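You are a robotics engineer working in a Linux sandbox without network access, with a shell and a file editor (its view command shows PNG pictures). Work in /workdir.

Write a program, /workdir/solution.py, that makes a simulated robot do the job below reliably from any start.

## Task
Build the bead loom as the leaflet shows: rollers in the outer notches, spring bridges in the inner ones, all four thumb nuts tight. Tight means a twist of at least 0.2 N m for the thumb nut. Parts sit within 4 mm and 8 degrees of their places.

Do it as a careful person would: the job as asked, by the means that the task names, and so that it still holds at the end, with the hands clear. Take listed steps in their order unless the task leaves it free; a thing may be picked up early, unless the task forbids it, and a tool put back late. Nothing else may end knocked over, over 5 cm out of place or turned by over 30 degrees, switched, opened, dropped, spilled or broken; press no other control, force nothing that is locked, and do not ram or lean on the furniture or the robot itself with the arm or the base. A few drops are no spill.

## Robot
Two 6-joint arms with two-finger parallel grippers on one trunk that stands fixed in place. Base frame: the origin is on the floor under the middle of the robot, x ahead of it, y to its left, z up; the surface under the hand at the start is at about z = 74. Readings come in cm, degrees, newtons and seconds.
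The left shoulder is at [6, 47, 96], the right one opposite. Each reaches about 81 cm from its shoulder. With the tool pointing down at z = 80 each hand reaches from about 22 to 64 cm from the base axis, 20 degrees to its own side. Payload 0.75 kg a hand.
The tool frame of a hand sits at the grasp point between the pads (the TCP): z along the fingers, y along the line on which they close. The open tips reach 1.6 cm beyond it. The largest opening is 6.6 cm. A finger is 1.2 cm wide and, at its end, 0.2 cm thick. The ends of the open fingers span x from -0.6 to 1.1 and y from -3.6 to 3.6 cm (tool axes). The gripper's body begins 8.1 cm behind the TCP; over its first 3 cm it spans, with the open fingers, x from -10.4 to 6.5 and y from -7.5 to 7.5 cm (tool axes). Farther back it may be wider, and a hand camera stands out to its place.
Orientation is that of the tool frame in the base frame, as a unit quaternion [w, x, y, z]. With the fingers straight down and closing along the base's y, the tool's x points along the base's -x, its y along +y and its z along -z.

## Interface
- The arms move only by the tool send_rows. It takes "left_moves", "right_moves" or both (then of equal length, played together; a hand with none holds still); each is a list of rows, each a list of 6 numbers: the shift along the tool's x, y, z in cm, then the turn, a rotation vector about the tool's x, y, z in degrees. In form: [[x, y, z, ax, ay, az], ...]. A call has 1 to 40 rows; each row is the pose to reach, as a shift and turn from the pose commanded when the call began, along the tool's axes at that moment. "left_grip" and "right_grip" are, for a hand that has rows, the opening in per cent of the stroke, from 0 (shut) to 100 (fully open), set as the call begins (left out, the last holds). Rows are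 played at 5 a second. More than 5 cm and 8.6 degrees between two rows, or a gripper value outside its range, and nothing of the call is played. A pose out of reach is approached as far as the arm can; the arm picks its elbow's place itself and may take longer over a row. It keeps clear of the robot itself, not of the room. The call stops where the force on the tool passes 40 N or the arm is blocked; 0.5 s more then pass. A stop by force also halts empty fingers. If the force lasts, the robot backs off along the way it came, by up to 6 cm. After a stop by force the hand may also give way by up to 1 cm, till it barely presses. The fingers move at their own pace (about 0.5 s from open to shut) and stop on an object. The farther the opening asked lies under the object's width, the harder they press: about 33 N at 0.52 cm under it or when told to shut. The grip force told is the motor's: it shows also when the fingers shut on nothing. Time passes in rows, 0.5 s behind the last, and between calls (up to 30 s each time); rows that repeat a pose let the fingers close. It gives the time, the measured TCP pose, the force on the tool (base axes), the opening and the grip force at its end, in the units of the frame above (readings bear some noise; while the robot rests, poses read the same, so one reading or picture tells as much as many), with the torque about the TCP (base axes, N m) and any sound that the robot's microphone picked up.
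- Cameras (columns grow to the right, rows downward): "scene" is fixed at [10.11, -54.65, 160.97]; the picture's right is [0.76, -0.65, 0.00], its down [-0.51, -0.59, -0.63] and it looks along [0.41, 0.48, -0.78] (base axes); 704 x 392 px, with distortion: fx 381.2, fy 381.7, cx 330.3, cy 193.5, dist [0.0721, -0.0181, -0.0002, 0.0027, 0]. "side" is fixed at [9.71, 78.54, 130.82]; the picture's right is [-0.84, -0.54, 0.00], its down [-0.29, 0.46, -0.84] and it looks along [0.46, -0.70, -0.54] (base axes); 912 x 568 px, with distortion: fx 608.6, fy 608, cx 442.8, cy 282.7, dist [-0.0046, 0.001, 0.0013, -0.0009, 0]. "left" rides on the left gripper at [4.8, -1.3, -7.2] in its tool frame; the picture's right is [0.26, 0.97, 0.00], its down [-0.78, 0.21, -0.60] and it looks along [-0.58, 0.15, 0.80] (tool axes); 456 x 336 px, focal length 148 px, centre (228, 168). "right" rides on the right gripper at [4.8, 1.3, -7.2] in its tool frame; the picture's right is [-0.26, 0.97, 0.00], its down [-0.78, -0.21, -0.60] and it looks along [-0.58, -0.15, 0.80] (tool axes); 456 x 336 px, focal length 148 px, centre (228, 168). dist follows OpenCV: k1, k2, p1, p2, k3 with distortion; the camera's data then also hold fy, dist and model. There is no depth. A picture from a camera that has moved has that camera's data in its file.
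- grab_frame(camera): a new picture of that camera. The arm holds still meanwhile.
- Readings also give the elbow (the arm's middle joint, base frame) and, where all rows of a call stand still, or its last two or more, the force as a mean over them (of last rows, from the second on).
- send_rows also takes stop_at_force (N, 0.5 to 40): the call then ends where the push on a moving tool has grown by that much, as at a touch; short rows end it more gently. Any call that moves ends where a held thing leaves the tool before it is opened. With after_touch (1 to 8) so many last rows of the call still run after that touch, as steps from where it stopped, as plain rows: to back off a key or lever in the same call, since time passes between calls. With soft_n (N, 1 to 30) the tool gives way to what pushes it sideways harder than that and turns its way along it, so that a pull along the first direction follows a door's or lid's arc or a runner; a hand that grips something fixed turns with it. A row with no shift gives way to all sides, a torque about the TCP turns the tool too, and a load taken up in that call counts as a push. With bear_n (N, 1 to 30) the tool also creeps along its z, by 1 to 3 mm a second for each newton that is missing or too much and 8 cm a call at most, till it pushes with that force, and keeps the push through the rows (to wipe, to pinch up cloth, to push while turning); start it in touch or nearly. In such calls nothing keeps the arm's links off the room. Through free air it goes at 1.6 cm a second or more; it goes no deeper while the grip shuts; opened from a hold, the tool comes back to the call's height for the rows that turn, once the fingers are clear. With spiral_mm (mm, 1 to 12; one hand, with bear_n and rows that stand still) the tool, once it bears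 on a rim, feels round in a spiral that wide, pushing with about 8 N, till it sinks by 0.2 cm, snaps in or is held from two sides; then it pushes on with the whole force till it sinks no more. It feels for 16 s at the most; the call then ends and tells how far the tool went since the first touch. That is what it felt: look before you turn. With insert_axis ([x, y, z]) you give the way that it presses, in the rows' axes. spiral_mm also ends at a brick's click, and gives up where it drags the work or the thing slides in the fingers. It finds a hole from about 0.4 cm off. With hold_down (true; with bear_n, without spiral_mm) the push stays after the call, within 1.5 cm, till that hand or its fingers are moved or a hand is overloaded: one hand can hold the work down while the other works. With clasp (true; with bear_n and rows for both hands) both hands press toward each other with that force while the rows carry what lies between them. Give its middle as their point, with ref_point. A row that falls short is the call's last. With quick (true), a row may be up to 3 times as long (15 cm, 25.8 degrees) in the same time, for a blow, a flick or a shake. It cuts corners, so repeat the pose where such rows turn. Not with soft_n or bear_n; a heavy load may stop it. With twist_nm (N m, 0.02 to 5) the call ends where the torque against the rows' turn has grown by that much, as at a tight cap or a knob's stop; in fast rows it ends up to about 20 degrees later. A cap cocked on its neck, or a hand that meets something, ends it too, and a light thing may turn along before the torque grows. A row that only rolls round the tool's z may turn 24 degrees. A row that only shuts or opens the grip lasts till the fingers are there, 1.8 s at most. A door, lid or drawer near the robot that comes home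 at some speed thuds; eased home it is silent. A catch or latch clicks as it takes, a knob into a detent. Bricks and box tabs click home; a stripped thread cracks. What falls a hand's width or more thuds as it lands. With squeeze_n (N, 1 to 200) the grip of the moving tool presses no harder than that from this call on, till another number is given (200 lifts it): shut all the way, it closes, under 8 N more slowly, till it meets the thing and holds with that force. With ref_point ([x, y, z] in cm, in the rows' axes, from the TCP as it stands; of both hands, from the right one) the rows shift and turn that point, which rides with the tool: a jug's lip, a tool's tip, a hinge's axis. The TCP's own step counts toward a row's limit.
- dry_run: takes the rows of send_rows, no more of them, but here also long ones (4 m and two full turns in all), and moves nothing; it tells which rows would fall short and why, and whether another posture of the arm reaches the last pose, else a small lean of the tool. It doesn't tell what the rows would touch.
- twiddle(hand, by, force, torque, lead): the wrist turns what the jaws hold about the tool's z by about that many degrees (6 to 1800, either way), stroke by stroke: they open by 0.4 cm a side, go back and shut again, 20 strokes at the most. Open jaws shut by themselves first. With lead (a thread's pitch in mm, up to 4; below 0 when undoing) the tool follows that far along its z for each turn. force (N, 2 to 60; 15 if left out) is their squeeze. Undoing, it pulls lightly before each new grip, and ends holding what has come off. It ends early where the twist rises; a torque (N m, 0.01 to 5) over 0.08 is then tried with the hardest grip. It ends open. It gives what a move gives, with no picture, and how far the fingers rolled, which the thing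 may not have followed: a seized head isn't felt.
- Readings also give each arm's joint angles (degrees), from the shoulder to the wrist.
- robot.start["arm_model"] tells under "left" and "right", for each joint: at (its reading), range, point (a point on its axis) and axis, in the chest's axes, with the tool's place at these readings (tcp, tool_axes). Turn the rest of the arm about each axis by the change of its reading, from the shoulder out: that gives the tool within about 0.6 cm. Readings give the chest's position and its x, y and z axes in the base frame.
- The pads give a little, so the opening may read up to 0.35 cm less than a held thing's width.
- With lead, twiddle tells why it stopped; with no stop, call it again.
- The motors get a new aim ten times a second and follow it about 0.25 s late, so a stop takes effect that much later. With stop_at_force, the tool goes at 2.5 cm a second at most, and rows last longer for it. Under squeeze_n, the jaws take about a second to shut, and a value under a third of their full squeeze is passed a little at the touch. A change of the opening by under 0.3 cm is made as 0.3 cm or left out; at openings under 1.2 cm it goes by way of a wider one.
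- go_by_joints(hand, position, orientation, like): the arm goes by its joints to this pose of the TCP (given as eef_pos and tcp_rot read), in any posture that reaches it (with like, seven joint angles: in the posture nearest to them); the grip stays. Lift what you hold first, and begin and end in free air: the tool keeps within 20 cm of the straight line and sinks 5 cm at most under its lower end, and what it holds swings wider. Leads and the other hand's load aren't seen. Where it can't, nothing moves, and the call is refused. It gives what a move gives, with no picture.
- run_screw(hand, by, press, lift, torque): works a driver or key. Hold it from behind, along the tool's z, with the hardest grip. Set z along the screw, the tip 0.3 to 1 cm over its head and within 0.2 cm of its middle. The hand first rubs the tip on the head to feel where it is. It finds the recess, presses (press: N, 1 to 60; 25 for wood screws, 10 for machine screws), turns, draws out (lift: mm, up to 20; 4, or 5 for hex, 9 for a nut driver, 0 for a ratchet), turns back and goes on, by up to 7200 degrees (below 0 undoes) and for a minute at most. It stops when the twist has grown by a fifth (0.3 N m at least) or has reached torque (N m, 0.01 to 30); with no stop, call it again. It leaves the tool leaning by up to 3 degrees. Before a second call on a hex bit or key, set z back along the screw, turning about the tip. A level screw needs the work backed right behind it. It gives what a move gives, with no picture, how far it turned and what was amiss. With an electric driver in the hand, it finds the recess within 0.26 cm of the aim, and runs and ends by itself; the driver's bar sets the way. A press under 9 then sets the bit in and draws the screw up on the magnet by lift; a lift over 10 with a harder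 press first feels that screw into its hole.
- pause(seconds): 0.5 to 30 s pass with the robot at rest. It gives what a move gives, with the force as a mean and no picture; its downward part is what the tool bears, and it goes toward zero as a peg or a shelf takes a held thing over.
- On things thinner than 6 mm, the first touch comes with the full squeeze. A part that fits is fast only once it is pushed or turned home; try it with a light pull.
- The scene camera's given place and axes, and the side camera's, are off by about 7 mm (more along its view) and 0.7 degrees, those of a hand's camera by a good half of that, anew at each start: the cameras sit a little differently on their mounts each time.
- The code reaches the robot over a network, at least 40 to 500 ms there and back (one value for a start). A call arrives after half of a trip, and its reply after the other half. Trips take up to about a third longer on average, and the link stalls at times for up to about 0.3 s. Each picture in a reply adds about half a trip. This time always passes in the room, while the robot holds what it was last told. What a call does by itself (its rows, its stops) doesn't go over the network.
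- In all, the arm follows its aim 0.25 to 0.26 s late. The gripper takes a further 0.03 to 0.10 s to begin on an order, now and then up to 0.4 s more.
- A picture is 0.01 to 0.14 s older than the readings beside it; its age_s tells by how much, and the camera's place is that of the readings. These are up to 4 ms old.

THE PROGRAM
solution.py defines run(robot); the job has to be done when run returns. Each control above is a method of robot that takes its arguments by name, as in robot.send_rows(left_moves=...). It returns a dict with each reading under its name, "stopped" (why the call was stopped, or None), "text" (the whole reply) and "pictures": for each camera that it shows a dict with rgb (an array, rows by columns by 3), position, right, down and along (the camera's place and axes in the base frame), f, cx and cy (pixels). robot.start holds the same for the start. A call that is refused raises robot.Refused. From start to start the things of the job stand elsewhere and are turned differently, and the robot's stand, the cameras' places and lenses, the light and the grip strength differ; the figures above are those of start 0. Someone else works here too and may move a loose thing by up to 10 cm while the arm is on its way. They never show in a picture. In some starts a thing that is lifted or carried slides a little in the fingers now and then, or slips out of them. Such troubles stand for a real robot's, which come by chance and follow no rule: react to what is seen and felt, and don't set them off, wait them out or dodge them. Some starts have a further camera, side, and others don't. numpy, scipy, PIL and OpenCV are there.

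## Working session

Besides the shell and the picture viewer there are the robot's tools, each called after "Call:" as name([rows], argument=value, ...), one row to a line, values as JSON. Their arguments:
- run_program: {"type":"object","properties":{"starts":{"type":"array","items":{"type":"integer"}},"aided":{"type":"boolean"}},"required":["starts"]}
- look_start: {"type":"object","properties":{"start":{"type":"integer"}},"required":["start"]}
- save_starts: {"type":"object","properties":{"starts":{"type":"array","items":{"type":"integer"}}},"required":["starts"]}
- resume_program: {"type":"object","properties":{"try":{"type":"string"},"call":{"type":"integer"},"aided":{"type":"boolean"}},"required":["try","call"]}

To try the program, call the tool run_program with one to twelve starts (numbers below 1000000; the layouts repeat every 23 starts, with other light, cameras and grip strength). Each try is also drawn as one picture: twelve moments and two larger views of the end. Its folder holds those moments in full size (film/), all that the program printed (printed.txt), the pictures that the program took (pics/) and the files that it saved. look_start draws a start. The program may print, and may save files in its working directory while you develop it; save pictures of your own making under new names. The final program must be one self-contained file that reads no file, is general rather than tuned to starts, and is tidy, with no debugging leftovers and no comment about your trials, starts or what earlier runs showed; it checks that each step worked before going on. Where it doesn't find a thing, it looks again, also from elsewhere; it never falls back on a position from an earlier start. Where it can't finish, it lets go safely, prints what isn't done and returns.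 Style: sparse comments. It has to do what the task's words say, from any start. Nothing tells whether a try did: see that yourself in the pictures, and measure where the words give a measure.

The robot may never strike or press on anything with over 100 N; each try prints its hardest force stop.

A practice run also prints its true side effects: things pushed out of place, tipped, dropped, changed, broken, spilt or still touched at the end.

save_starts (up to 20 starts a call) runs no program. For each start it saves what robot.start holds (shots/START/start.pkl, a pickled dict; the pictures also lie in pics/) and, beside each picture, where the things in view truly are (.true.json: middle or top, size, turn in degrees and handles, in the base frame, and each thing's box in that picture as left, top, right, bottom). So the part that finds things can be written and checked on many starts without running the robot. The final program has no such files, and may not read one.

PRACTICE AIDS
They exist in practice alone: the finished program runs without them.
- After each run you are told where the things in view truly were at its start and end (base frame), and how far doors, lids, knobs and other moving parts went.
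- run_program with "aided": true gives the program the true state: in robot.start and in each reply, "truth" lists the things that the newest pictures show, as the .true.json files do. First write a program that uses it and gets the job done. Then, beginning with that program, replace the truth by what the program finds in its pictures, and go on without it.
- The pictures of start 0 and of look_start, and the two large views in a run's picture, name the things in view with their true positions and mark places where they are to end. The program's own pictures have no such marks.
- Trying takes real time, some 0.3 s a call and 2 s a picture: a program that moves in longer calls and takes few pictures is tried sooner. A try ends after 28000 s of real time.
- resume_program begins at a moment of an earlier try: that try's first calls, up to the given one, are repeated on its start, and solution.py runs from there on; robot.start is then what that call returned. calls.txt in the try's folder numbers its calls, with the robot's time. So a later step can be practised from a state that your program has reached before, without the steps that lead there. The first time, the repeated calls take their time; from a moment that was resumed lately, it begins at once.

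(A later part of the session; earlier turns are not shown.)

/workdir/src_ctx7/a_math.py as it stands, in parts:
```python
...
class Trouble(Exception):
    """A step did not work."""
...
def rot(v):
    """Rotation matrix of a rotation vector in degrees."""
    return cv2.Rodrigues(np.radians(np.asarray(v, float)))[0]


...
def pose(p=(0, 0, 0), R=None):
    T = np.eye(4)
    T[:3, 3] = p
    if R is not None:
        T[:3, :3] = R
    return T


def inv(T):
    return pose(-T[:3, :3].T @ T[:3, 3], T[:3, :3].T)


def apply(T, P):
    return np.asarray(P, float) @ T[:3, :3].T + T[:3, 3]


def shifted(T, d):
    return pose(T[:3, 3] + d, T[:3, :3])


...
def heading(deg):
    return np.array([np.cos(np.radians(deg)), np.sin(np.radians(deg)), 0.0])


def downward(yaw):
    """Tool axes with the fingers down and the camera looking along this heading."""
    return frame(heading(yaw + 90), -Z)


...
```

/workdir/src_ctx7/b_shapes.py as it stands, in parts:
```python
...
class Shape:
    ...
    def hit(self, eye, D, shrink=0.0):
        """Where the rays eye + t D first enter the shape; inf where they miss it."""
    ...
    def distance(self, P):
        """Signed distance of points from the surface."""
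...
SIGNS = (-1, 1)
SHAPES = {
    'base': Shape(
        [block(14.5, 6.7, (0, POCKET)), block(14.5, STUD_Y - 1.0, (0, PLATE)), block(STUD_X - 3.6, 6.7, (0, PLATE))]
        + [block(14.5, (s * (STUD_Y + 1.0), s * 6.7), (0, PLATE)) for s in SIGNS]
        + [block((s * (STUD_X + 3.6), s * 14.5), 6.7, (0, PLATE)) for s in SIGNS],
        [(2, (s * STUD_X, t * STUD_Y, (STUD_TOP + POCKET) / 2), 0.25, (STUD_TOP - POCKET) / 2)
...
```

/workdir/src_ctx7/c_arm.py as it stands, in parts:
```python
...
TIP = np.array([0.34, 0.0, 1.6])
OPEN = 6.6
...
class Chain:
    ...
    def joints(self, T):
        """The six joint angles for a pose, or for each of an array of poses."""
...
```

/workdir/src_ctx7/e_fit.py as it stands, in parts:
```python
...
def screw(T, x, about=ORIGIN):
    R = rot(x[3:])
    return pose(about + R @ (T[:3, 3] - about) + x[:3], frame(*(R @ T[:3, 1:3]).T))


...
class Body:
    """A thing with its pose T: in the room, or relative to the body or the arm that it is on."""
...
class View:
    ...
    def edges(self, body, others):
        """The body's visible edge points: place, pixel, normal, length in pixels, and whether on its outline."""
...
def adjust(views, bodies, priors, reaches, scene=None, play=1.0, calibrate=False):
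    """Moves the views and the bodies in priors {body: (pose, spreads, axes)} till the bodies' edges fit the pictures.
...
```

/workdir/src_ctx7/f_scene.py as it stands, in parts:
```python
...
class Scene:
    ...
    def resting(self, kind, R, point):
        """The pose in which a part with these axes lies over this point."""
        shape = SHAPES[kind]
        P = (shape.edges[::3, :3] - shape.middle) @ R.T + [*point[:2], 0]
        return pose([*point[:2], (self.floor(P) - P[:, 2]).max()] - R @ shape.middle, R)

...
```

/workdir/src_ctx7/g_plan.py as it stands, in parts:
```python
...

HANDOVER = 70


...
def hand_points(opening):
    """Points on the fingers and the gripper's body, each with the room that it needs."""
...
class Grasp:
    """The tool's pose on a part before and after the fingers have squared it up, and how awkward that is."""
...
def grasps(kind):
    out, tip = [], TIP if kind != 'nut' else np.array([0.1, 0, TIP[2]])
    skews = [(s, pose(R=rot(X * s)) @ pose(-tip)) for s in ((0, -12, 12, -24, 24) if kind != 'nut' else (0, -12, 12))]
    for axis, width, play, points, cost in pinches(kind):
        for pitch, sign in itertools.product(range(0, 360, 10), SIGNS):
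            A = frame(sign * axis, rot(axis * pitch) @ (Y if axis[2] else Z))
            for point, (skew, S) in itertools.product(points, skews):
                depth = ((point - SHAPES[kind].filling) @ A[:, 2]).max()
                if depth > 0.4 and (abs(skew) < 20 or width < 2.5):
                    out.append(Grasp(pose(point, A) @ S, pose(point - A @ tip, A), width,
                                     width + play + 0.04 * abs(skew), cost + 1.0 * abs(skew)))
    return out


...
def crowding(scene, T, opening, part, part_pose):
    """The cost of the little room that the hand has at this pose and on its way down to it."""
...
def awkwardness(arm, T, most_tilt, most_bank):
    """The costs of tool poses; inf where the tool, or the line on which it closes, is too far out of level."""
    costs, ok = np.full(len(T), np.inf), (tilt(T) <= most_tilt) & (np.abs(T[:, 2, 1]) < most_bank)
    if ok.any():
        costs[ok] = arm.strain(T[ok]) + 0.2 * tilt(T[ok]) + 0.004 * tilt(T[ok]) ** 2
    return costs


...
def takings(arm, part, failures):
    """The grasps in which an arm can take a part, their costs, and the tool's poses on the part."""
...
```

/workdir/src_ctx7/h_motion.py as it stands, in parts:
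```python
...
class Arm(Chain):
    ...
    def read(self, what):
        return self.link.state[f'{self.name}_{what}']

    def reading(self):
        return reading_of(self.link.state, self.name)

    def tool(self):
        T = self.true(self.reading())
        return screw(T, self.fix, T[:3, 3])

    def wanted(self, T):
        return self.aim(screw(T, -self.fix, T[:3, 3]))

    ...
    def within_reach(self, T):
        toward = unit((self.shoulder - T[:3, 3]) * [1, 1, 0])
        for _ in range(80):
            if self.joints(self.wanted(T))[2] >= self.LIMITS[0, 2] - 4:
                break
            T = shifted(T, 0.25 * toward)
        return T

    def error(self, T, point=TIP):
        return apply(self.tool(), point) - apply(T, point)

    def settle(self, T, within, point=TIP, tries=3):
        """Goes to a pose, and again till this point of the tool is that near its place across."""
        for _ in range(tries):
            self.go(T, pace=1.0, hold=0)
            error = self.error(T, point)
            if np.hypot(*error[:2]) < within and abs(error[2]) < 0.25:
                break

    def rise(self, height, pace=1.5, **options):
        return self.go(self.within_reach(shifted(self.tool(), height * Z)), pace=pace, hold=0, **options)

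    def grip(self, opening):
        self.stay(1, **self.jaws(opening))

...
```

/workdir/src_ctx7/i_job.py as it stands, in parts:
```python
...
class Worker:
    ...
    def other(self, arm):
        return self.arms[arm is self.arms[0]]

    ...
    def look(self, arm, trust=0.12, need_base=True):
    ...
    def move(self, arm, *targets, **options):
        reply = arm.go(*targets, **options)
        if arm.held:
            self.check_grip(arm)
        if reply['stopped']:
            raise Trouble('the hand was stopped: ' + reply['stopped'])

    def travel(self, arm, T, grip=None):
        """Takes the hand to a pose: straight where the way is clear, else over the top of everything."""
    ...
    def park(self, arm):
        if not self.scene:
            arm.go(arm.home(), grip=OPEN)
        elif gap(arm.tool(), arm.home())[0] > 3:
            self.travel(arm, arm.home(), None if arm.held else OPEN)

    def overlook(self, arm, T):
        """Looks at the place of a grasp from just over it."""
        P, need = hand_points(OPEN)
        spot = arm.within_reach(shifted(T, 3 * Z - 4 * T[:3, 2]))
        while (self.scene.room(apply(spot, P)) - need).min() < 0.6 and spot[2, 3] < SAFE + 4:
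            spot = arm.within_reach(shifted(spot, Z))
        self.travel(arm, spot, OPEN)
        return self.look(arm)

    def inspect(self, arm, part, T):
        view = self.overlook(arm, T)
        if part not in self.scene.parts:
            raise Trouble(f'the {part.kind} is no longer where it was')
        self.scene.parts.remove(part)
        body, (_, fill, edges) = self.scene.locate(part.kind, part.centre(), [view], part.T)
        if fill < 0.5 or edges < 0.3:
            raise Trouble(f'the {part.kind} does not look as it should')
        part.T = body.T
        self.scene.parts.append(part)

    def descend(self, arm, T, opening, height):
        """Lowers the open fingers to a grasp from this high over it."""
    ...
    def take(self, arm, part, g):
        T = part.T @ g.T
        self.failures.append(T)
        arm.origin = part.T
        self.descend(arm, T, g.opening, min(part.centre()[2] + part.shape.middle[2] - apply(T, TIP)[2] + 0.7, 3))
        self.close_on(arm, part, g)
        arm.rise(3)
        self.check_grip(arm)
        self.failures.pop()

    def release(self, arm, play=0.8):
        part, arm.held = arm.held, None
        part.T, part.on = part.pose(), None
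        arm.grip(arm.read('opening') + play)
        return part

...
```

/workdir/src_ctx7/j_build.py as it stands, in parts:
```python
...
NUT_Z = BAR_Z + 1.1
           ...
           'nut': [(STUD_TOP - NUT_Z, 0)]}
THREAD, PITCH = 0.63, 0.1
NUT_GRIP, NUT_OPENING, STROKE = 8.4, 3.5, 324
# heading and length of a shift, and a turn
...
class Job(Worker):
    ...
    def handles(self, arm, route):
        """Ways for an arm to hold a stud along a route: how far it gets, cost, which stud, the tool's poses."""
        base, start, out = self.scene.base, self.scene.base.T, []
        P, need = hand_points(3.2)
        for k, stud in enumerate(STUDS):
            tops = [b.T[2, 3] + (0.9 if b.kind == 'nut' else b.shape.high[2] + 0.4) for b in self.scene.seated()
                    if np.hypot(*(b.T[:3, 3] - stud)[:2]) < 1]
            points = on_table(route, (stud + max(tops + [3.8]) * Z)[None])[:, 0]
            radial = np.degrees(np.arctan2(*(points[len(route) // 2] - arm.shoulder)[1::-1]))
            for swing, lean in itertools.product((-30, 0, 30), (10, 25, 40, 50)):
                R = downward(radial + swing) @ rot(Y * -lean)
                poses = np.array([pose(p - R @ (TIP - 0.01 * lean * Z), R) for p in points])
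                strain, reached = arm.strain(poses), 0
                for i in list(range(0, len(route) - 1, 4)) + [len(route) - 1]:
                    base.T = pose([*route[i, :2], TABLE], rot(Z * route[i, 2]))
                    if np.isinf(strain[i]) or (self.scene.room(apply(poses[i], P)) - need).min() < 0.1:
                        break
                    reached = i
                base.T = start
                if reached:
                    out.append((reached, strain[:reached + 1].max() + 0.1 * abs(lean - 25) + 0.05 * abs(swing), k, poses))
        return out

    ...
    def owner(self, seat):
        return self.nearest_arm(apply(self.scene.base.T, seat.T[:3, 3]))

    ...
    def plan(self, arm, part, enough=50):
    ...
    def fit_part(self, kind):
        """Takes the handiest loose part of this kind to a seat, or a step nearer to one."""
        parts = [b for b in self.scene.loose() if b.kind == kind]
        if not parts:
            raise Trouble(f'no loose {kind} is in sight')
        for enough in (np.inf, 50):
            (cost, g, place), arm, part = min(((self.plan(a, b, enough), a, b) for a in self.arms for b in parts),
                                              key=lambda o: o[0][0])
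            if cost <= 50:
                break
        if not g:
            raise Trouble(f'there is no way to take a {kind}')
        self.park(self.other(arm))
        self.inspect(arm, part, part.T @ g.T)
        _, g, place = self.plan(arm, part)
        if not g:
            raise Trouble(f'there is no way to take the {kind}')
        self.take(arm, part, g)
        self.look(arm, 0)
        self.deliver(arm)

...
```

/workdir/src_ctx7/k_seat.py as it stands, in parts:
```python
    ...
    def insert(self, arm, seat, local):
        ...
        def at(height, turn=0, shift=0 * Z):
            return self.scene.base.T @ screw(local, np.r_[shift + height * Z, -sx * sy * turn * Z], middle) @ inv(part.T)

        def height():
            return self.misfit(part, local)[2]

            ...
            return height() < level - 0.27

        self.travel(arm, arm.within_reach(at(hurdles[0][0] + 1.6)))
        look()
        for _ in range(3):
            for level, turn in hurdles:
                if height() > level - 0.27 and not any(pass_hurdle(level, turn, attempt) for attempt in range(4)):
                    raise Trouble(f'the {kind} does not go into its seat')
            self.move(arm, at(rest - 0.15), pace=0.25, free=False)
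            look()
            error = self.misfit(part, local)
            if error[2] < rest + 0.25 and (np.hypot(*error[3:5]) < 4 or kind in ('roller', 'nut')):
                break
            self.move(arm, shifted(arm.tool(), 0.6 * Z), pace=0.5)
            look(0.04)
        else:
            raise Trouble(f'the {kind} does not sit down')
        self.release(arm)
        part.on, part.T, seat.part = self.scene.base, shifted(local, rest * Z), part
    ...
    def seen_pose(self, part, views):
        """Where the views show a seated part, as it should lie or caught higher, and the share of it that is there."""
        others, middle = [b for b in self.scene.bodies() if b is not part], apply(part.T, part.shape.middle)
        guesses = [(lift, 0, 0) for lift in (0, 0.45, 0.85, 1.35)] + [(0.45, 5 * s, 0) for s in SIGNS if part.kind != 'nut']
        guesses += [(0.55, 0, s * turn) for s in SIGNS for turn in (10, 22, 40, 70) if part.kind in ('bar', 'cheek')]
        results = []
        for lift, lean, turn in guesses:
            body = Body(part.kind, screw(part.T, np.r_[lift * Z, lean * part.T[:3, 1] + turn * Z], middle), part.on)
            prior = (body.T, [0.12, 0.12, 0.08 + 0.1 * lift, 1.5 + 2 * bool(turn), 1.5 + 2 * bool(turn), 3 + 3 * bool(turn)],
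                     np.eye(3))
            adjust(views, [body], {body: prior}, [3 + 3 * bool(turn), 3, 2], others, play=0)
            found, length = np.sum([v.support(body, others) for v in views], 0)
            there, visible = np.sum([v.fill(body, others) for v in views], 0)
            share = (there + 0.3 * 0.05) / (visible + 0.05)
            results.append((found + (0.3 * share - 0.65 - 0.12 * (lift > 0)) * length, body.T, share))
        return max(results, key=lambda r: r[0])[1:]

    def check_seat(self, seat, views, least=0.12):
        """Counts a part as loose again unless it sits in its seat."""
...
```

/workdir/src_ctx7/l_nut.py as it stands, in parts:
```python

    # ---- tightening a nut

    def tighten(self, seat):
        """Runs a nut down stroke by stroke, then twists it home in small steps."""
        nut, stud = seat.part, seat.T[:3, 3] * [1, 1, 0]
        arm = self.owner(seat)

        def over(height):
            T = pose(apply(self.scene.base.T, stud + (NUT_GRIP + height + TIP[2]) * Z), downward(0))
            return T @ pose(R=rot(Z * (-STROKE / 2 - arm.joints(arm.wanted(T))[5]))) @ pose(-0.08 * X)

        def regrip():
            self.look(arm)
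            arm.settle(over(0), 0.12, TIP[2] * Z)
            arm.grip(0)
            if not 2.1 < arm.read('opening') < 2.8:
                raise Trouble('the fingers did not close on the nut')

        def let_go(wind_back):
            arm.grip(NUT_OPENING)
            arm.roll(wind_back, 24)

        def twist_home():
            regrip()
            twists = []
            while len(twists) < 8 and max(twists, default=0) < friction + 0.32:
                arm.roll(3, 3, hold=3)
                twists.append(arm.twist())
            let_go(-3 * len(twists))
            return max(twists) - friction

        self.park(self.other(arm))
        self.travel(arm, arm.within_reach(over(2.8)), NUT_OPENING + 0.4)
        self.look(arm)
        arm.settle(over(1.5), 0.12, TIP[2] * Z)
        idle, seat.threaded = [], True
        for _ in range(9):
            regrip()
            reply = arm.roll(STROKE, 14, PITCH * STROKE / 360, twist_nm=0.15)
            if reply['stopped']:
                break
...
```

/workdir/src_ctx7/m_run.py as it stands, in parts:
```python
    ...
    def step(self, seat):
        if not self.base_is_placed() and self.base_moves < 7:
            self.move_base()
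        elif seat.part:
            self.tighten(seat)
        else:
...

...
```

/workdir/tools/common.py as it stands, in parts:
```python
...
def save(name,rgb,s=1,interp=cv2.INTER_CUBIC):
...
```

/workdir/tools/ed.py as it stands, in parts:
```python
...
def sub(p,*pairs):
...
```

```bash
cd /workdir; grep -v misfit runs/016_start54/dev.txt | cut -c1-220 | tail -32; sed -n 25,75p runs/016_start68/dev.txt | cut -c1-200; ls runs/016_start54 runs/016_start54/film
```

```text
[200 420s]   held [ 0.1  -0.    0.01 -1.67 -2.44 -0.21] support [168. 237.] fill 0.97 open 1.73
[216 444s]    seen cheek [-0.02  0.02  0.    1.33 -0.12  0.17] 0.83 [148. 204.]
[216 444s] SEATED cheek [-10.    4.8] truth (array([ 0.01,  0.1 , -0.05]), -1.0, 0)
[216 444s] checkpoint
[220 454s] inspect cheek [71.4  40.31 76.73] up [0. 0. 1.] moved [0.18 0.3 ] fix [-0.09 -0.1   0.12 -0.34  0.   -0.14]
[220 454s] take left cheek tilt 24 cost 24.0 w 1.8 q [ -3. -19.  38.  -9.  49. -70.]
[227 463s]   held [-0.09 -0.01 -0.03  1.44  1.55  0.  ] support [200. 222.] fill 0.93 open 1.75
[246 493s]    seen cheek [ 0.06  0.02  0.02  0.82 -0.33  0.13] 0.91 [138. 202.]
[246 493s] SEATED cheek [10.  -4.8] truth (array([-0.03,  0.  , -0.05]), -1.0, 0)
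[246 493s] checkpoint
[246 493s] TROUBLE there is no way to take a cheek
[291 568s] survey 16 base [37.93  2.13 81.89] stretch 53.2 front 29.0 [[37.5, 1.5, 81.0]] [-0.3  0.3 -0.1  4.   1.2 -1.4] [ 2.2  0.8 -0.8 -3.  -4.2  1.9]
[291 568s] checkpoint
[291 568s] TROUBLE there is no way to take a cheek
[333 658s] survey 16 base [37.95  2.12 81.91] stretch 53.2 front 29.0 [[37.5, 1.5, 81.0]] [-0.3  0.3 -0.1  4.   1.3 -1.3] [ 2.2  0.8 -0.8 -3.  -4.3  2. ]
[333 658s] checkpoint
[333 658s] TROUBLE there is no way to take a cheek
[375 747s] survey 16 base [37.93  2.11 81.91] stretch 53.2 front 29.0 [[37.5, 1.5, 81.0]] [-0.3  0.3 -0.1  4.   1.3 -1.4] [ 2.2  0.7 -0.7 -3.  -4.4  2. ]
[375 747s] checkpoint
[375 747s] TROUBLE there is no way to take a cheek
[417 838s] survey 16 base [37.94  2.14 81.9 ] stretch 53.2 front 29.0 [[37.5, 1.5, 81.0]] [-0.3  0.3 -0.1  4.   1.3 -1.4] [ 2.2  0.8 -0.8 -3.  -4.3  2. ]
[417 838s] checkpoint
[417 838s] TROUBLE there is no way to take a cheek
[459 928s] survey 16 base [37.92  2.11 81.89] stretch 53.2 front 29.0 [[37.5, 1.5, 81.0]] [-0.3  0.3 -0.1  4.   1.2 -1.4] [ 2.2  0.7 -0.7 -3.  -4.3  2. ]
[459 928s] checkpoint
[459 928s] TROUBLE there is no way to take a cheek
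[501 1019s] survey 16 base [37.94  2.13 81.94] stretch 53.2 front 29.0 [[37.5, 1.5, 81.0]] [-0.3  0.3 -0.1  4.   1.3 -1.4] [ 2.2  0.8 -0.8 -3.  -4.3  1.9]
[501 1019s] checkpoint
[501 1019s] TROUBLE there is no way to take a cheek
[543 1111s] survey 16 base [37.95  2.14 81.93] stretch 53.2 front 29.0 [[37.5, 1.5, 81.0]] [-0.2  0.3 -0.1  4.   1.3 -1.4] [ 2.2  0.8 -0.9 -3.  -4.2  1.9]
[543 1111s] checkpoint
[543 1111s] TROUBLE there is no way to take a cheek
[155 310s]    seen cheek [ 0.03 -0.03 -0.07 -1.02 -0.76  0.14] 0.90 [128. 194.]
[155 310s] SEATED cheek [-10.    4.8] truth (array([ 0.07, -0.03, -0.05]), 0.0, 0)
[155 310s] checkpoint
[160 328s] inspect cheek [57.2  22.52 77.51] up [-0.01 -0.02  1.  ] moved [0.14 1.32] fix [-0.15  0.06  0.02  0.19 -0.31  0.34]
[160 328s] take left cheek tilt 60 cost 0.0 w 1.8 q [ -7. -23.  62. -70.  66. 125.]
[168 341s]   held [-0.07  0.   -0.05  0.6   0.28  0.45] support [55. 61.] fill 0.76 open 1.74
[168 341s] HANDOVER [42. -6. 91.] q [-52. -47.  68. -32.  27.  69.] [ 37. -66.  99.  63.  28.  70.] gap 0.5
[182 369s]   held [-0.03  0.01 -0.2   0.46 -2.65 -0.13] support [173. 232.] fill 0.99 open 1.71
[184 373s]     misfit [-0.19  0.41  9.19  0.68  0.22  0.41] F [0.9, 0.1, 1.3]
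[189 380s]     misfit [ 0.    0.26  7.49  0.29  0.55 -0.47] F [-2.1, -4.4, 15.2]
[190 382s]     misfit [ 0.02  0.38  7.45  0.48  0.92 -0.85] F [-3.3, -5.6, 19.7]
[191 391s]   > send_rows {'bear_n': 6, 'spiral_mm': 4} | the right tool went since the first touch: [-0.06, -0.44, -1.68] / stopped in row 2 (right hand): it sank and bears again, or is held from two 
[192 391s]   held [ 0.11 -0.02 -0.13  1.12  3.74 -0.63] support [178. 231.] fill 0.97 open 1.67
[192 391s]     misfit [0.41 0.08 5.96 0.23 4.26 2.46] F [0.4, 0.8, -0.1]
[194 396s]     misfit [-0.11  0.01 -0.01 -0.52  0.14 -0.59] F [2.7, 1.0, 1.9]
[196 397s]   held [ 0.73  0.09 -1.99 -0.29 -3.29 -0.18] support [157. 226.] fill 0.95 open 1.67
[196 397s]     misfit [ 0.14  0.03  2.08 -0.31 -3.15 -0.99] F [1.9, 2.1, 4.0]
[198 399s]     misfit [ 0.14  0.04  2.59 -0.86 -3.35 -1.21] F [2.2, 0.4, 0.4]
[200 403s]     misfit [0.2  0.09 0.62 0.69 0.11 0.45] F [-6.4, -8.3, 22.9]
[201 405s]     misfit [0.15 0.16 0.46 0.82 0.37 0.51] F [-9.3, -10.8, 28.1]
[203 408s]   held [ 0.11 -0.04 -0.01  0.11 -3.12 -0.26] support [160. 218.] fill 0.95 open 1.71
[203 408s]     misfit [ 0.07  0.08  0.48  0.71 -2.69  0.33] F [-1.2, -2.3, 11.9]
[205 409s]   held [ 0.01  0.02  0.03 -0.28 -1.77  0.38] support [162. 220.] fill 0.94 open 1.67
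[210 415s]     misfit [0.07 0.02 0.56 0.74 0.48 0.43] F [-7.2, -12.7, 22.4]
[211 417s]     misfit [0.03 0.03 0.44 0.69 1.1  0.3 ] F [-9.7, -12.3, 27.1]
[213 419s]   held [ 0.05 -0.04  0.05  0.14  0.43  0.05] support [159. 216.] fill 0.94 open 1.71
[213 419s]     misfit [0.08 0.06 0.43 0.61 1.18 0.36] F [-3.2, -5.7, 13.6]
[220 426s]     misfit [ 0.02 -0.12  0.38  0.36  0.26  0.27] F [-4.9, -10.1, 18.3]
[221 428s]     misfit [ 0.03 -0.11  0.39  0.58  0.87  0.47] F [-8.0, -15.2, 27.6]
[223 431s]     misfit [ 0.01 -0.    0.37  0.95  0.35  0.04] F [-2.5, -6.9, 12.9]
[228 436s]     misfit [ 0.06 -0.    0.37  0.12  0.07 -0.03] F [-5.0, -6.7, 16.8]
[229 438s]     misfit [0.06 0.01 0.38 0.39 0.68 0.32] F [-8.5, -9.7, 25.3]
[231 441s]     misfit [ 0.04  0.06  0.4   0.38  0.55 -0.09] F [-0.1, -4.3, 12.2]
[231 441s] TROUBLE the cheek does not go into its seat
[232 444s] set_down [ 55.  -46.   74.8] [0. 0. 1.] tilt 37
[282 535s] survey 14 base [ 34.57 -12.34 -79.46] stretch 56.1 front 25.0 [[34.7, -12.4, -79.0]] [-2.1  0.1  0.5  5.1 -1.6 -1.5] [ 0.7  0.5 -0.5 -2.1  0.7 -4.4]
[282 535s] checkpoint
[284 560s] inspect cheek [ 55.3  -46.04  77.49] up [-0.   -0.01  1.  ] moved [  0.1  179.97] fix [-0.22 -0.03  0.03 -0.19 -0.26  0.07]
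[284 560s] take right cheek tilt 0 cost 0.0 w 1.8 q [  2. -39.  70.  -0.  58. -57.]
[290 567s]   held [-0.05 -0.06  0.08  0.74  0.03  0.33] support [164. 212.] fill 0.93 open 1.74
[290 567s]    base True [0.65 2.33] support 41 72
[292 573s]    base True [0.54 2.12] support 262 321
[292 573s]     misfit [ 0.34 -0.12  9.22  0.05  0.61  2.13] F [0.8, -0.7, 1.1]
[298 580s]     misfit [-0.04  0.01  7.01  0.05 -0.07  0.25] F [0.5, 0.4, 1.7]
[300 584s]     misfit [-0.05  0.07  0.38  0.27  0.04  0.09] F [-1.5, -2.0, 8.4]
[301 586s]     misfit [-0.06  0.09 -0.    0.26  0.05  0.11] F [-1.5, -0.3, 6.2]
[303 587s]     misfit [-0.09  0.07 -0.03  0.28  0.17  0.05] F [-1.9, -1.1, 5.6]
[307 591s]    seen cheek [ 0.03 -0.04  0.05 -0.55 -0.35 -0.39] 0.89 [134. 190.]
[307 591s] SEATED cheek [10.  -4.8] truth (array([-0.05, -0.09, -0.05]), 0.0, 0)
[307 591s] checkpoint
[312 605s] inspect cheek [66.6  24.09 76.7 ] up [-0.01  0.01  1.  ] moved [  0.12 179.91] fix [-0.18  0.07  0.18  0.1  -0.2   0.16]
runs/016_start54:
calls.txt
check.pkl
dev.txt
film
film.png
log.pkl
pics
pics0.bin
pics1.bin
pics2.bin
printed.txt
solution.py

runs/016_start54/film:
00_0s.png
01_24s.png
02_65s.png
03_129s.png
04_186s.png
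05_249s.png
06_363s.png
07_451s.png
08_624s.png
09_775s.png
10_1014s.png
11_1111s.png
```

```bash
cd /workdir/tools; cat t_crowd.py; python3 -c "
from common import *
import cv2
ims=[cv2.imread('../runs/016_start54/film/08_624s.png')[:,:,::-1],cv2.imread('../runs/016_start60/film/'+sorted(os.listdir('../runs/016_start60/film'))[-1])[:,:,::-1]]
save('a',np.vstack(ims),2)
"; cat ../nets/n3.log
```

```text
from off import *
log=load('../runs/'+sys.argv[1]);J=job_of(log);k=int(sys.argv[2]);es=[e for e in log if e.get('survey')][20*k:20*k+20];S=scene_of(J,es)
b=min(S.loose(),key=lambda b:np.linalg.norm(b.centre()[:2]-eval(sys.argv[3])));print(b.kind,b.centre(),rotvec(b.T))
for a in J.arms:
    o,c,h=takings(a,b,[]);R=[]
    for g,cc in zip(o,c):
        P,need=hand_points(g.opening);T=b.T@g.T;P=apply(T,P);P3=np.vstack([P,P+1.5*Z,P+4*Z]);sp=S.room(P3,b)-np.tile(need,3);i=sp.argmin();R.append((sp[i],cc,tilt(T),apply(inv(T),P3[i]),P3[i],a.joints(T).round()))
    R.sort(key=lambda r:-r[0]);print(a.name,len(R));[print(*r) for r in R[:4]]
F=S.field;H=(F<0).sum(2).astype(float);im=cv2.applyColorMap((H/32*255).astype(np.uint8),cv2.COLORMAP_JET);im=cv2.resize(im,None,fx=6,fy=6,interpolation=0)
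for p in S.bodies():
    for q in apply(p.pose(),p.shape.edges[:,:3]): cv2.circle(im,(int((q[1]+76+.5)*6),int((q[0]-14+.5)*6)),0,(255,255,255))
cv2.imwrite('/workdir/view/a.png',im[::-1,::-1])
20 5s loss 0.580 [0.91 0.96 0.95 0.95 0.89 0.85 0.7  0.65 0.78 0.87 0.95]
1000 216s loss 0.687 [0.87 0.92 0.94 0.89 0.74 0.77 0.69 0.55 0.66 0.84 0.94]
```

View /workdir/view/a.png

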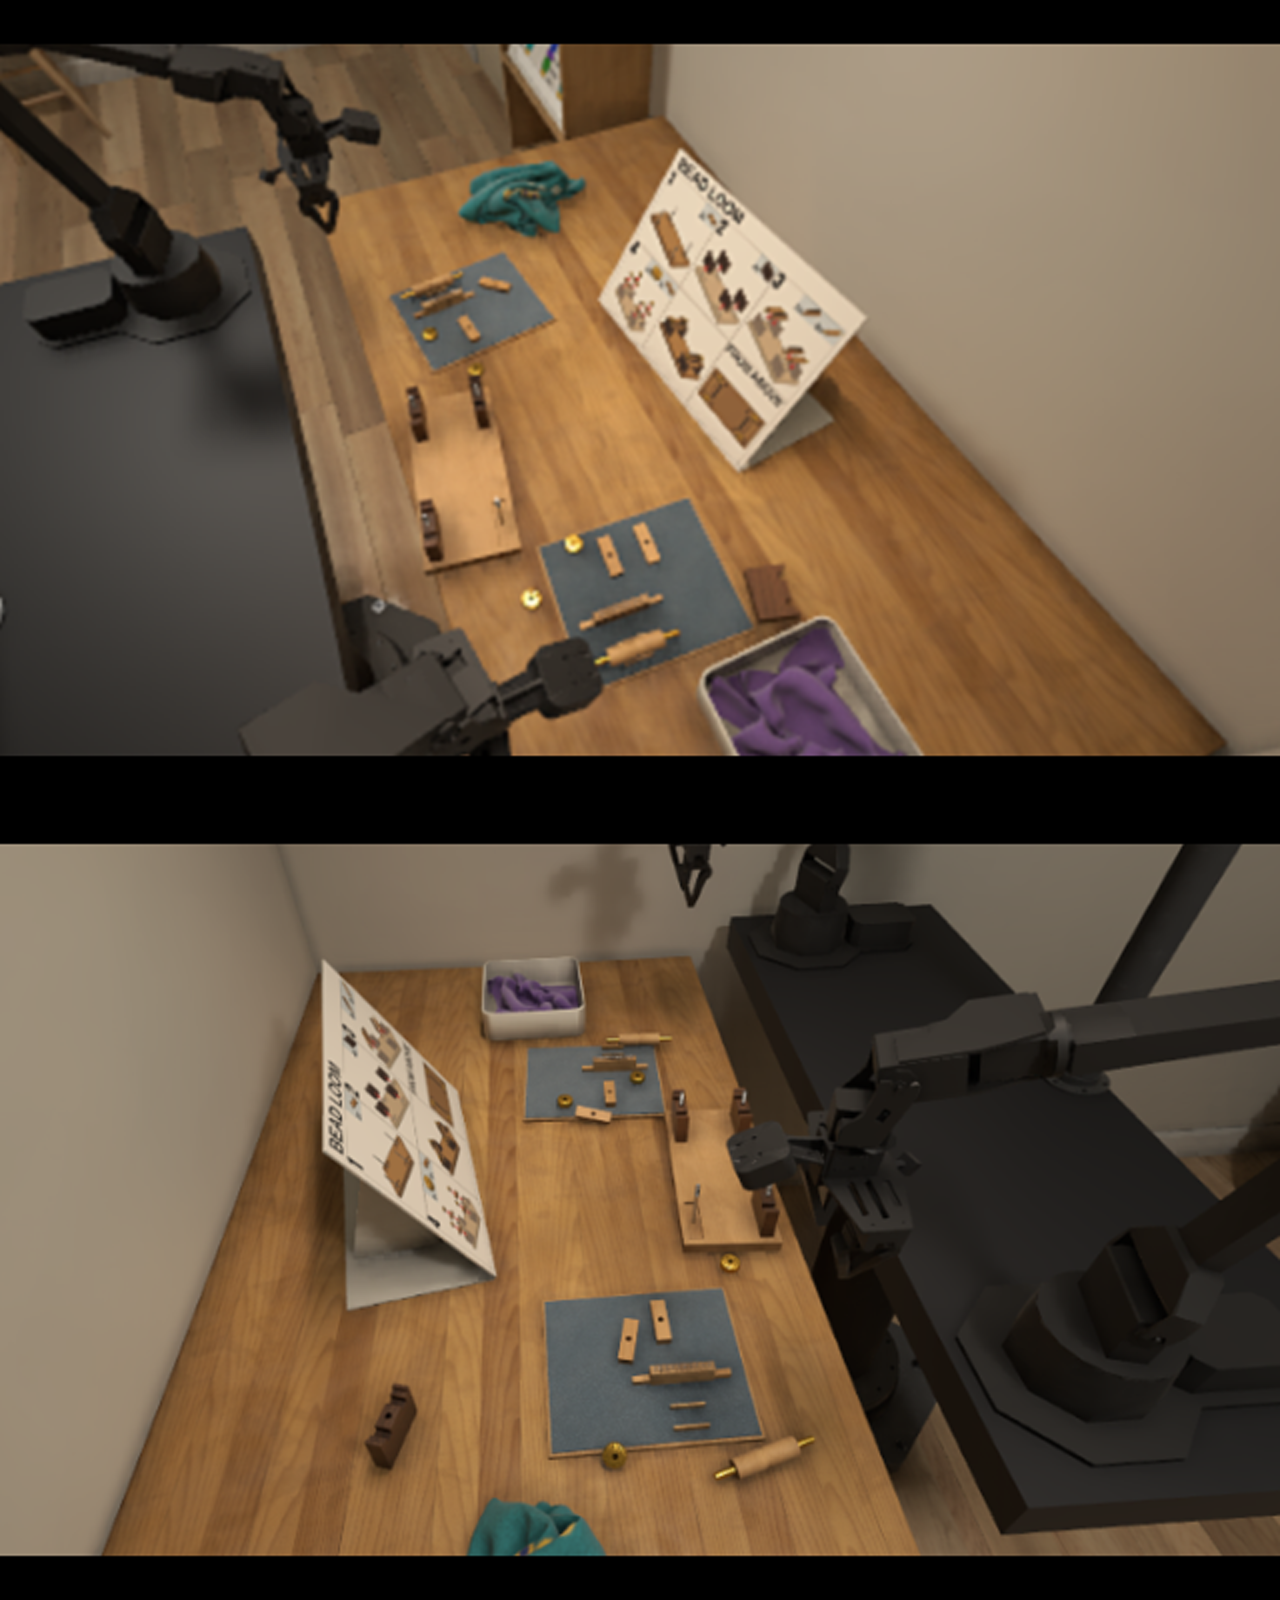

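```bash
cd /workdir; PYTHONPATH=tools python3 - <<'EOF'
from ed import *
sub('src/g_plan.py',
("""            for point, (skew, S) in itertools.product(points, skews):
                depth = ((point - SHAPES[kind].filling) @ A[:, 2]).max()
                if depth > 0.4 and (abs(skew) < 20 or width < 2.5):
                    out.append(Grasp(pose(point, A) @ S, pose(point - A @ tip, A), width,
                                     width + play + 0.04 * abs(skew), cost + 1.0 * abs(skew)))
""",
"""            for point in points:
                depth = 10 - SHAPES[kind].hit(point - axis * (width / 2 - 0.12) - 10 * A[:, 2], A.T[2:])[0]
                short = max(LEAST_DEPTH - depth, 0)
                if short < 0.35:
                    T = pose(point + short * A[:, 2], A)
                    out += [Grasp(T @ S, T @ pose(-tip), width, width + play + 0.04 * abs(skew),
                                  cost + abs(skew) + 10 * short) for skew, S in skews if abs(skew) < 20 or width < 2.5]
"""),
("HANDOVER = 70\n","HANDOVER, LEAST_DEPTH = 70, 0.7\n"))
open('src/g_plan.py','a').write('''

def taking_cost(scene, arms, part, T):
    """Roughly the cost of the best grasp on a part if it lay in this pose."""
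    best = 150
    for arm in arms:
        options, costs, _ = takings(arm, Body(part.kind, T), [])
        for rank, j in enumerate(np.argsort(costs)):
            if rank % (1 + rank // 5) == 0 and costs[j] < best - 3:
                best = min(best, costs[j] + crowding(scene, T @ options[j].T, options[j].opening, part, T))
    return best


def slides(scene, part):
    """How a part slides when a fingertip pushes squarely on its side: the point, the way, the motion step by step."""
    P, centre = apply(part.T, part.shape.edges[::3, :3]), part.centre()
    _, size, yaw = cv2.minAreaRect(P[:, :2].astype(np.float32))
    level, gyration = P[:, 2].min() + 0.55, np.dot(size, size) / 14
    P[:, 2] = np.maximum(P[:, 2], level - 0.15)
    room = np.minimum(scene.room(P, part), 0.2) - 0.25
    for side, share in itertools.product(range(4), (-0.36, -0.15, 0, 0.15, 0.36)):
        way, aside = heading(yaw + 90 * side), share * size[1 - side % 2]
        start = np.r_[centre[:2], level] + aside * np.cross(way, Z) - 10 * way
        run = part.shape.hit(apply(inv(part.T), start), (way @ part.T[:3, :3])[None])[0]
        twist = np.r_[way, np.degrees(aside / gyration) * Z] / (1 + aside ** 2 / gyration)
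        motions = [np.eye(4)]
        while run < np.inf and len(motions) < 13 and (scene.room(apply(motions[-1], P), part) > room).all():
            motions.append(screw(motions[-1], 0.5 * twist, centre))
            if len(motions) % 4 == 1 and apply(motions[-1], centre)[0] > min(scene.front + 8, centre[0]):
                yield start + run * way, way, motions[:]


def best_shove(scene, arms, part):
    """The cheapest push with shut fingers after which a part can be taken: cost, arm, tool poses, part's pose."""
    ways = [(np.mean([taking_cost(scene, arms, part, M @ part.T) for M in motions[-3::2]]) + 0.5 * len(motions),
             point, way, motions) for point, way, motions in slides(scene, part)]
    best, (P, need) = (np.inf, None, None, None), hand_points(0)
    for gain, point, way, motions in sorted(ways, key=lambda w: w[0]):
        for arm, swing, lean, roll in itertools.product(arms, (-25, 0, 25), (0, 20, 35, 48, 60), (0, -90, 90)):
            R = downward(bearing(point - arm.shoulder) + swing) @ rot(Y * -lean) @ rot(Z * roll)
            T = pose(point - R @ TIP, R)
            if gain + awkwardness(arm, T[None], 64, 1)[0] >= best[0]:
                continue
            back = next((b for b in np.arange(0, 2, 0.25)
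                         if part.shape.distance(apply(inv(part.T) @ shifted(T, -b * way), P)).min() > 0), 9)
            tips = [point - (back + 0.8) * way] + [apply(M, point - back * way) for M in motions]
            poses = np.array([pose(tip - R @ TIP, R) for tip in tips])
            cost = gain + awkwardness(arm, poses, 64, 1).max() + 6 * back * (part.centre()[2] - point[2] + 0.5)
            if back < 2 and cost < best[0] and all((scene.room(apply(A, P), part) > need - 0.2).all() for A in poses):
                cost += crowding(scene, poses[0], 0, part, part.T)
                best = min(best, (cost, arm, poses, motions[-1] @ part.T), key=lambda o: o[0])
    return best
''')
sub('src/a_math.py',("def downward(yaw):",'''def bearing(v):
    return np.degrees(np.arctan2(v[1], v[0]))


def downward(yaw):'''))
sub('src/j_build.py',
("radial = np.degrees(np.arctan2(*(points[len(route) // 2] - arm.shoulder)[1::-1]))","radial = bearing(points[len(route) // 2] - arm.shoulder)"),
("NUT_GRIP, NUT_OPENING, STROKE = 8.4, 3.5, 324","NUT_GRIP, NUT_OPENING, STROKE = 8.42, 3.5, 324"),
("""        if not g:
            raise Trouble(f'there is no way to take a {kind}')
        self.park(self.other(arm))
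        self.inspect(arm, part, part.T @ g.T)
        _, g, place = self.plan(arm, part)
        if not g:
            raise Trouble(f'there is no way to take the {kind}')
        self.take(arm, part, g)
""",
"""        if g:
            poses = [part.T @ g.T]
        else:
            (_, arm, poses, _), part = min(((best_shove(self.scene, self.arms, b), b) for b in parts),
                                           key=lambda o: o[0][0])
        if not arm:
            raise Trouble(f'there is no way to take a {kind}')
        self.park(self.other(arm))
        self.inspect(arm, part, poses[0])
        _, g, place = self.plan(arm, part)
        if (not g or len(self.failures) > 1) and self.shove(arm, part):
            return
        if not g:
            raise Trouble(f'there is no way to take the {kind}')
        self.take(arm, part, g)
"""))
sub('src/i_job.py',
('''    def overlook(self, arm, T):
        """Looks at the place of a grasp from just over it."""
        P, need = hand_points(OPEN)
        spot = arm.within_reach(shifted(T, 3 * Z - 4 * T[:3, 2]))
''','''    def overlook(self, arm, T, roll):
        """Looks at the place of a grasp from just over it, with the wrist rolled this far towards its middle."""
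        P, need = hand_points(OPEN)
        T = T @ pose(R=rot(Z * np.copysign(roll, -arm.joints(T)[5])))
        spot = arm.within_reach(shifted(T, 3 * Z - 4 * T[:3, 2]))
'''),
("        view = self.overlook(arm, T)\n","        views = [self.overlook(arm, T, roll) for roll in (70, 0)]\n"),
("part.centre(), [view], part.T)","part.centre(), views, part.T)"),
("""    def release(self, arm, play=0.8):
""",'''    def shove(self, arm, part):
        """Pushes a part to where it is easier to take, and tells whether it did."""
        _, able, poses, T = best_shove(self.scene, [arm], part)
        if able:
            self.failures.clear()
            self.descend(arm, poses[0], 0, 2.5)
            self.move(arm, *poses[1:], pace=0.3, free=False)
            self.move(arm, poses[-3], hold=0)
            part.T = self.scene.resting(part.kind, T[:3, :3], apply(T, part.shape.middle))
            arm.rise(5)
        return bool(able)

    def release(self, arm, play=0.8):
'''))
sub('src/k_seat.py',
("""            self.move(arm, at(rest - 0.15), pace=0.25, free=False)
            look()
""","""            for depth in (0.35, 0.8, 1.25):
                self.move(arm, at(rest - depth), pace=0.25, free=False)
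                if height() > rest - depth + 0.17:
                    break
            look()
"""),
("""        arm.rise(3)
        self.travel(arm, arm.within_reach(shifted(arm.tool(), 2 * Z)), OPEN)
        self.check_seat(seat, [self.look(arm)])
""","""        hold = arm.tool()
        arm.rise(3)
        self.check_seat(seat, [self.overlook(arm, hold, roll) for roll in (0, 80)])
"""),
("""        guesses = [(lift, 0, 0) for lift in (0, 0.45, 0.85, 1.35)] + [(0.45, 5 * s, 0) for s in SIGNS if part.kind != 'nut']
        guesses += [(0.55, 0, s * turn) for s in SIGNS for turn in (10, 22, 40, 70) if part.kind in ('bar', 'cheek')]
        results = []
        for lift, lean, turn in guesses:
            body = Body(part.kind, screw(part.T, np.r_[lift * Z, lean * part.T[:3, 1] + turn * Z], middle), part.on)
            prior = (body.T, [0.12, 0.12, 0.08 + 0.1 * lift, 1.5 + 2 * bool(turn), 1.5 + 2 * bool(turn), 3 + 3 * bool(turn)],
                     np.eye(3))
            adjust(views, [body], {body: prior}, [3 + 3 * bool(turn), 3, 2], others, play=0)
""","""        guesses = [(lift, 0 * Z) for lift in (0, 0.45, 0.85, 1.35)]
        guesses += [(0.5, s * turn) for s in SIGNS for turn in ASKEW[part.kind]]
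        results = []
        for lift, turn in guesses:
            body = Body(part.kind, screw(part.T, np.r_[lift * Z, part.T[:3, :3] @ turn], middle), part.on)
            play = 6 if turn[2] else 3
            prior = (body.T, [0.12, 0.12, 0.08 + 0.1 * lift, play / 2, play / 2, play], np.eye(3))
            adjust(views, [body], {body: prior}, [play, 3, 2], others, play=0)
"""))
sub('src/j_build.py',
("THREAD, PITCH =","""# The turns, in its own axes, with which a part may lie caught over its seat.
ASKEW = {'cheek': [5 * Y, 10 * Z, 22 * Z, 40 * Z, 70 * Z], 'roller': [5 * Y, 5 * Z], 'bridge': [5 * Y, 8 * X],
         'bar': [5 * Y, 10 * Z, 22 * Z, 40 * Z, 70 * Z], 'nut': []}
THREAD, PITCH ="""))
sub('src/h_motion.py',
('''    def settle(self, T, within, point=TIP, tries=3):
        """Goes to a pose, and again till this point of the tool is that near its place across."""
''','''    def settle(self, T, across, point=TIP, tries=3, upward=0.25):
        """Goes to a pose, and again till this point of the tool is that near its place."""
'''),
("< within and abs(error[2]) < 0.25:","< across and abs(error[2]) < upward:"),
('''    def rise(self''','''    def ease(self):
        """Takes the lead out of the command, so that the joints don't creep on."""
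        self.lead = np.zeros(6)
        self.link.play({self: [self.reading()] * 2}, hold=0, free=False)

    def rise(self'''))
open('src/l_nut.py','w').write('''
    # ---- tightening a nut

    def tighten(self, seat):
        """Runs a nut down stroke by stroke, then twists it home in small steps."""
        nut, stud = seat.part, seat.T[:3, 3] * [1, 1, 0]
        arm = self.owner(seat)

        def over(height, pad=0.08):
            tips = max(nut.T[2, 3] + 0.75, NUT_GRIP) + height
            T = pose(apply(self.scene.base.T, stud + (tips + TIP[2]) * Z), downward(0))
            return T @ pose(R=rot(Z * (-STROKE / 2 - arm.joints(arm.wanted(T))[5]))) @ pose(-pad * X)

        def sunk(by):
            nut.T = shifted(nut.T, max(-by, NUT_Z - nut.T[2, 3]) * Z)

        def let_go():
            arm.grip(NUT_OPENING)
            arm.rise(0.7)
            arm.roll(-STROKE / 2 - arm.joints(arm.reading())[5], 24)

        def regrip(pad):
            for lower in (0, 0.12, 0.24):
                self.look(arm)
                arm.settle(over(-lower, pad), 0.12, TIP[2] * Z, 4, 0.16)
                arm.ease()
                arm.grip(0)
                if 2.1 < arm.read('opening') < 2.8:
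                    return
                sunk(0.2)
                let_go()
            raise Trouble('the fingers did not close on the nut')

        def twist_home():
            regrip(TIP[0])
            twists = [0]
            while len(twists) < 11 and max(twists) < 0.34 and twists[-1] > max(twists) - 0.13:
                arm.roll(3, 3, hold=3)
                twists.append(arm.twist() - friction)
            let_go()
            return max(twists)

        self.park(self.other(arm))
        self.travel(arm, arm.within_reach(over(2.5)), NUT_OPENING + 0.4)
        self.look(arm)
        arm.settle(over(1.2), 0.12, TIP[2] * Z)
        idle, peaks, seat.threaded = [], [0], True
        for _ in range(11):
            regrip(0.08)
            stopped = arm.roll(STROKE, 14, PITCH * STROKE / 360, twist_nm=0.15)['stopped']
            if not stopped and arm.read('opening') > 2.1:
                idle.append(arm.twist())
                sunk(PITCH * STROKE / 360)
            let_go()
            if stopped or len(idle) > 8:
                friction = max(np.median(idle), 0) if idle else 0.05
                peaks = [twist_home()]
                if peaks[0] > 0.14 or not stopped:
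                    break
        while 0.14 < max(peaks) < (0.3 if len(peaks) < 3 else 0.24) and len(peaks) < 5:
            peaks.append(twist_home())
        sunk(THREAD)
        T, share = self.seen_pose(nut, [self.overlook(arm, over(-1.5), roll) for roll in (0, 90)])
        down = share > 0.12 and T[2, 3] < NUT_Z + 0.35
        seat.threaded, seat.tight = down or max(peaks) > 0.14, down and max(peaks) > 0.21
        if not seat.tight:
            raise Trouble('the nut is not tight on its bar')
''')
EOF
./build.sh exp/dev.py; cat nets/n3.log
```

```text
211246 solution.py
20 5s loss 0.580 [0.91 0.96 0.95 0.95 0.89 0.85 0.7  0.65 0.78 0.87 0.95]
1000 216s loss 0.687 [0.87 0.92 0.94 0.89 0.74 0.77 0.69 0.55 0.66 0.84 0.94]
2000 431s loss 0.687 [0.89 0.95 0.95 0.92 0.88 0.83 0.72 0.63 0.74 0.84 0.94]
```

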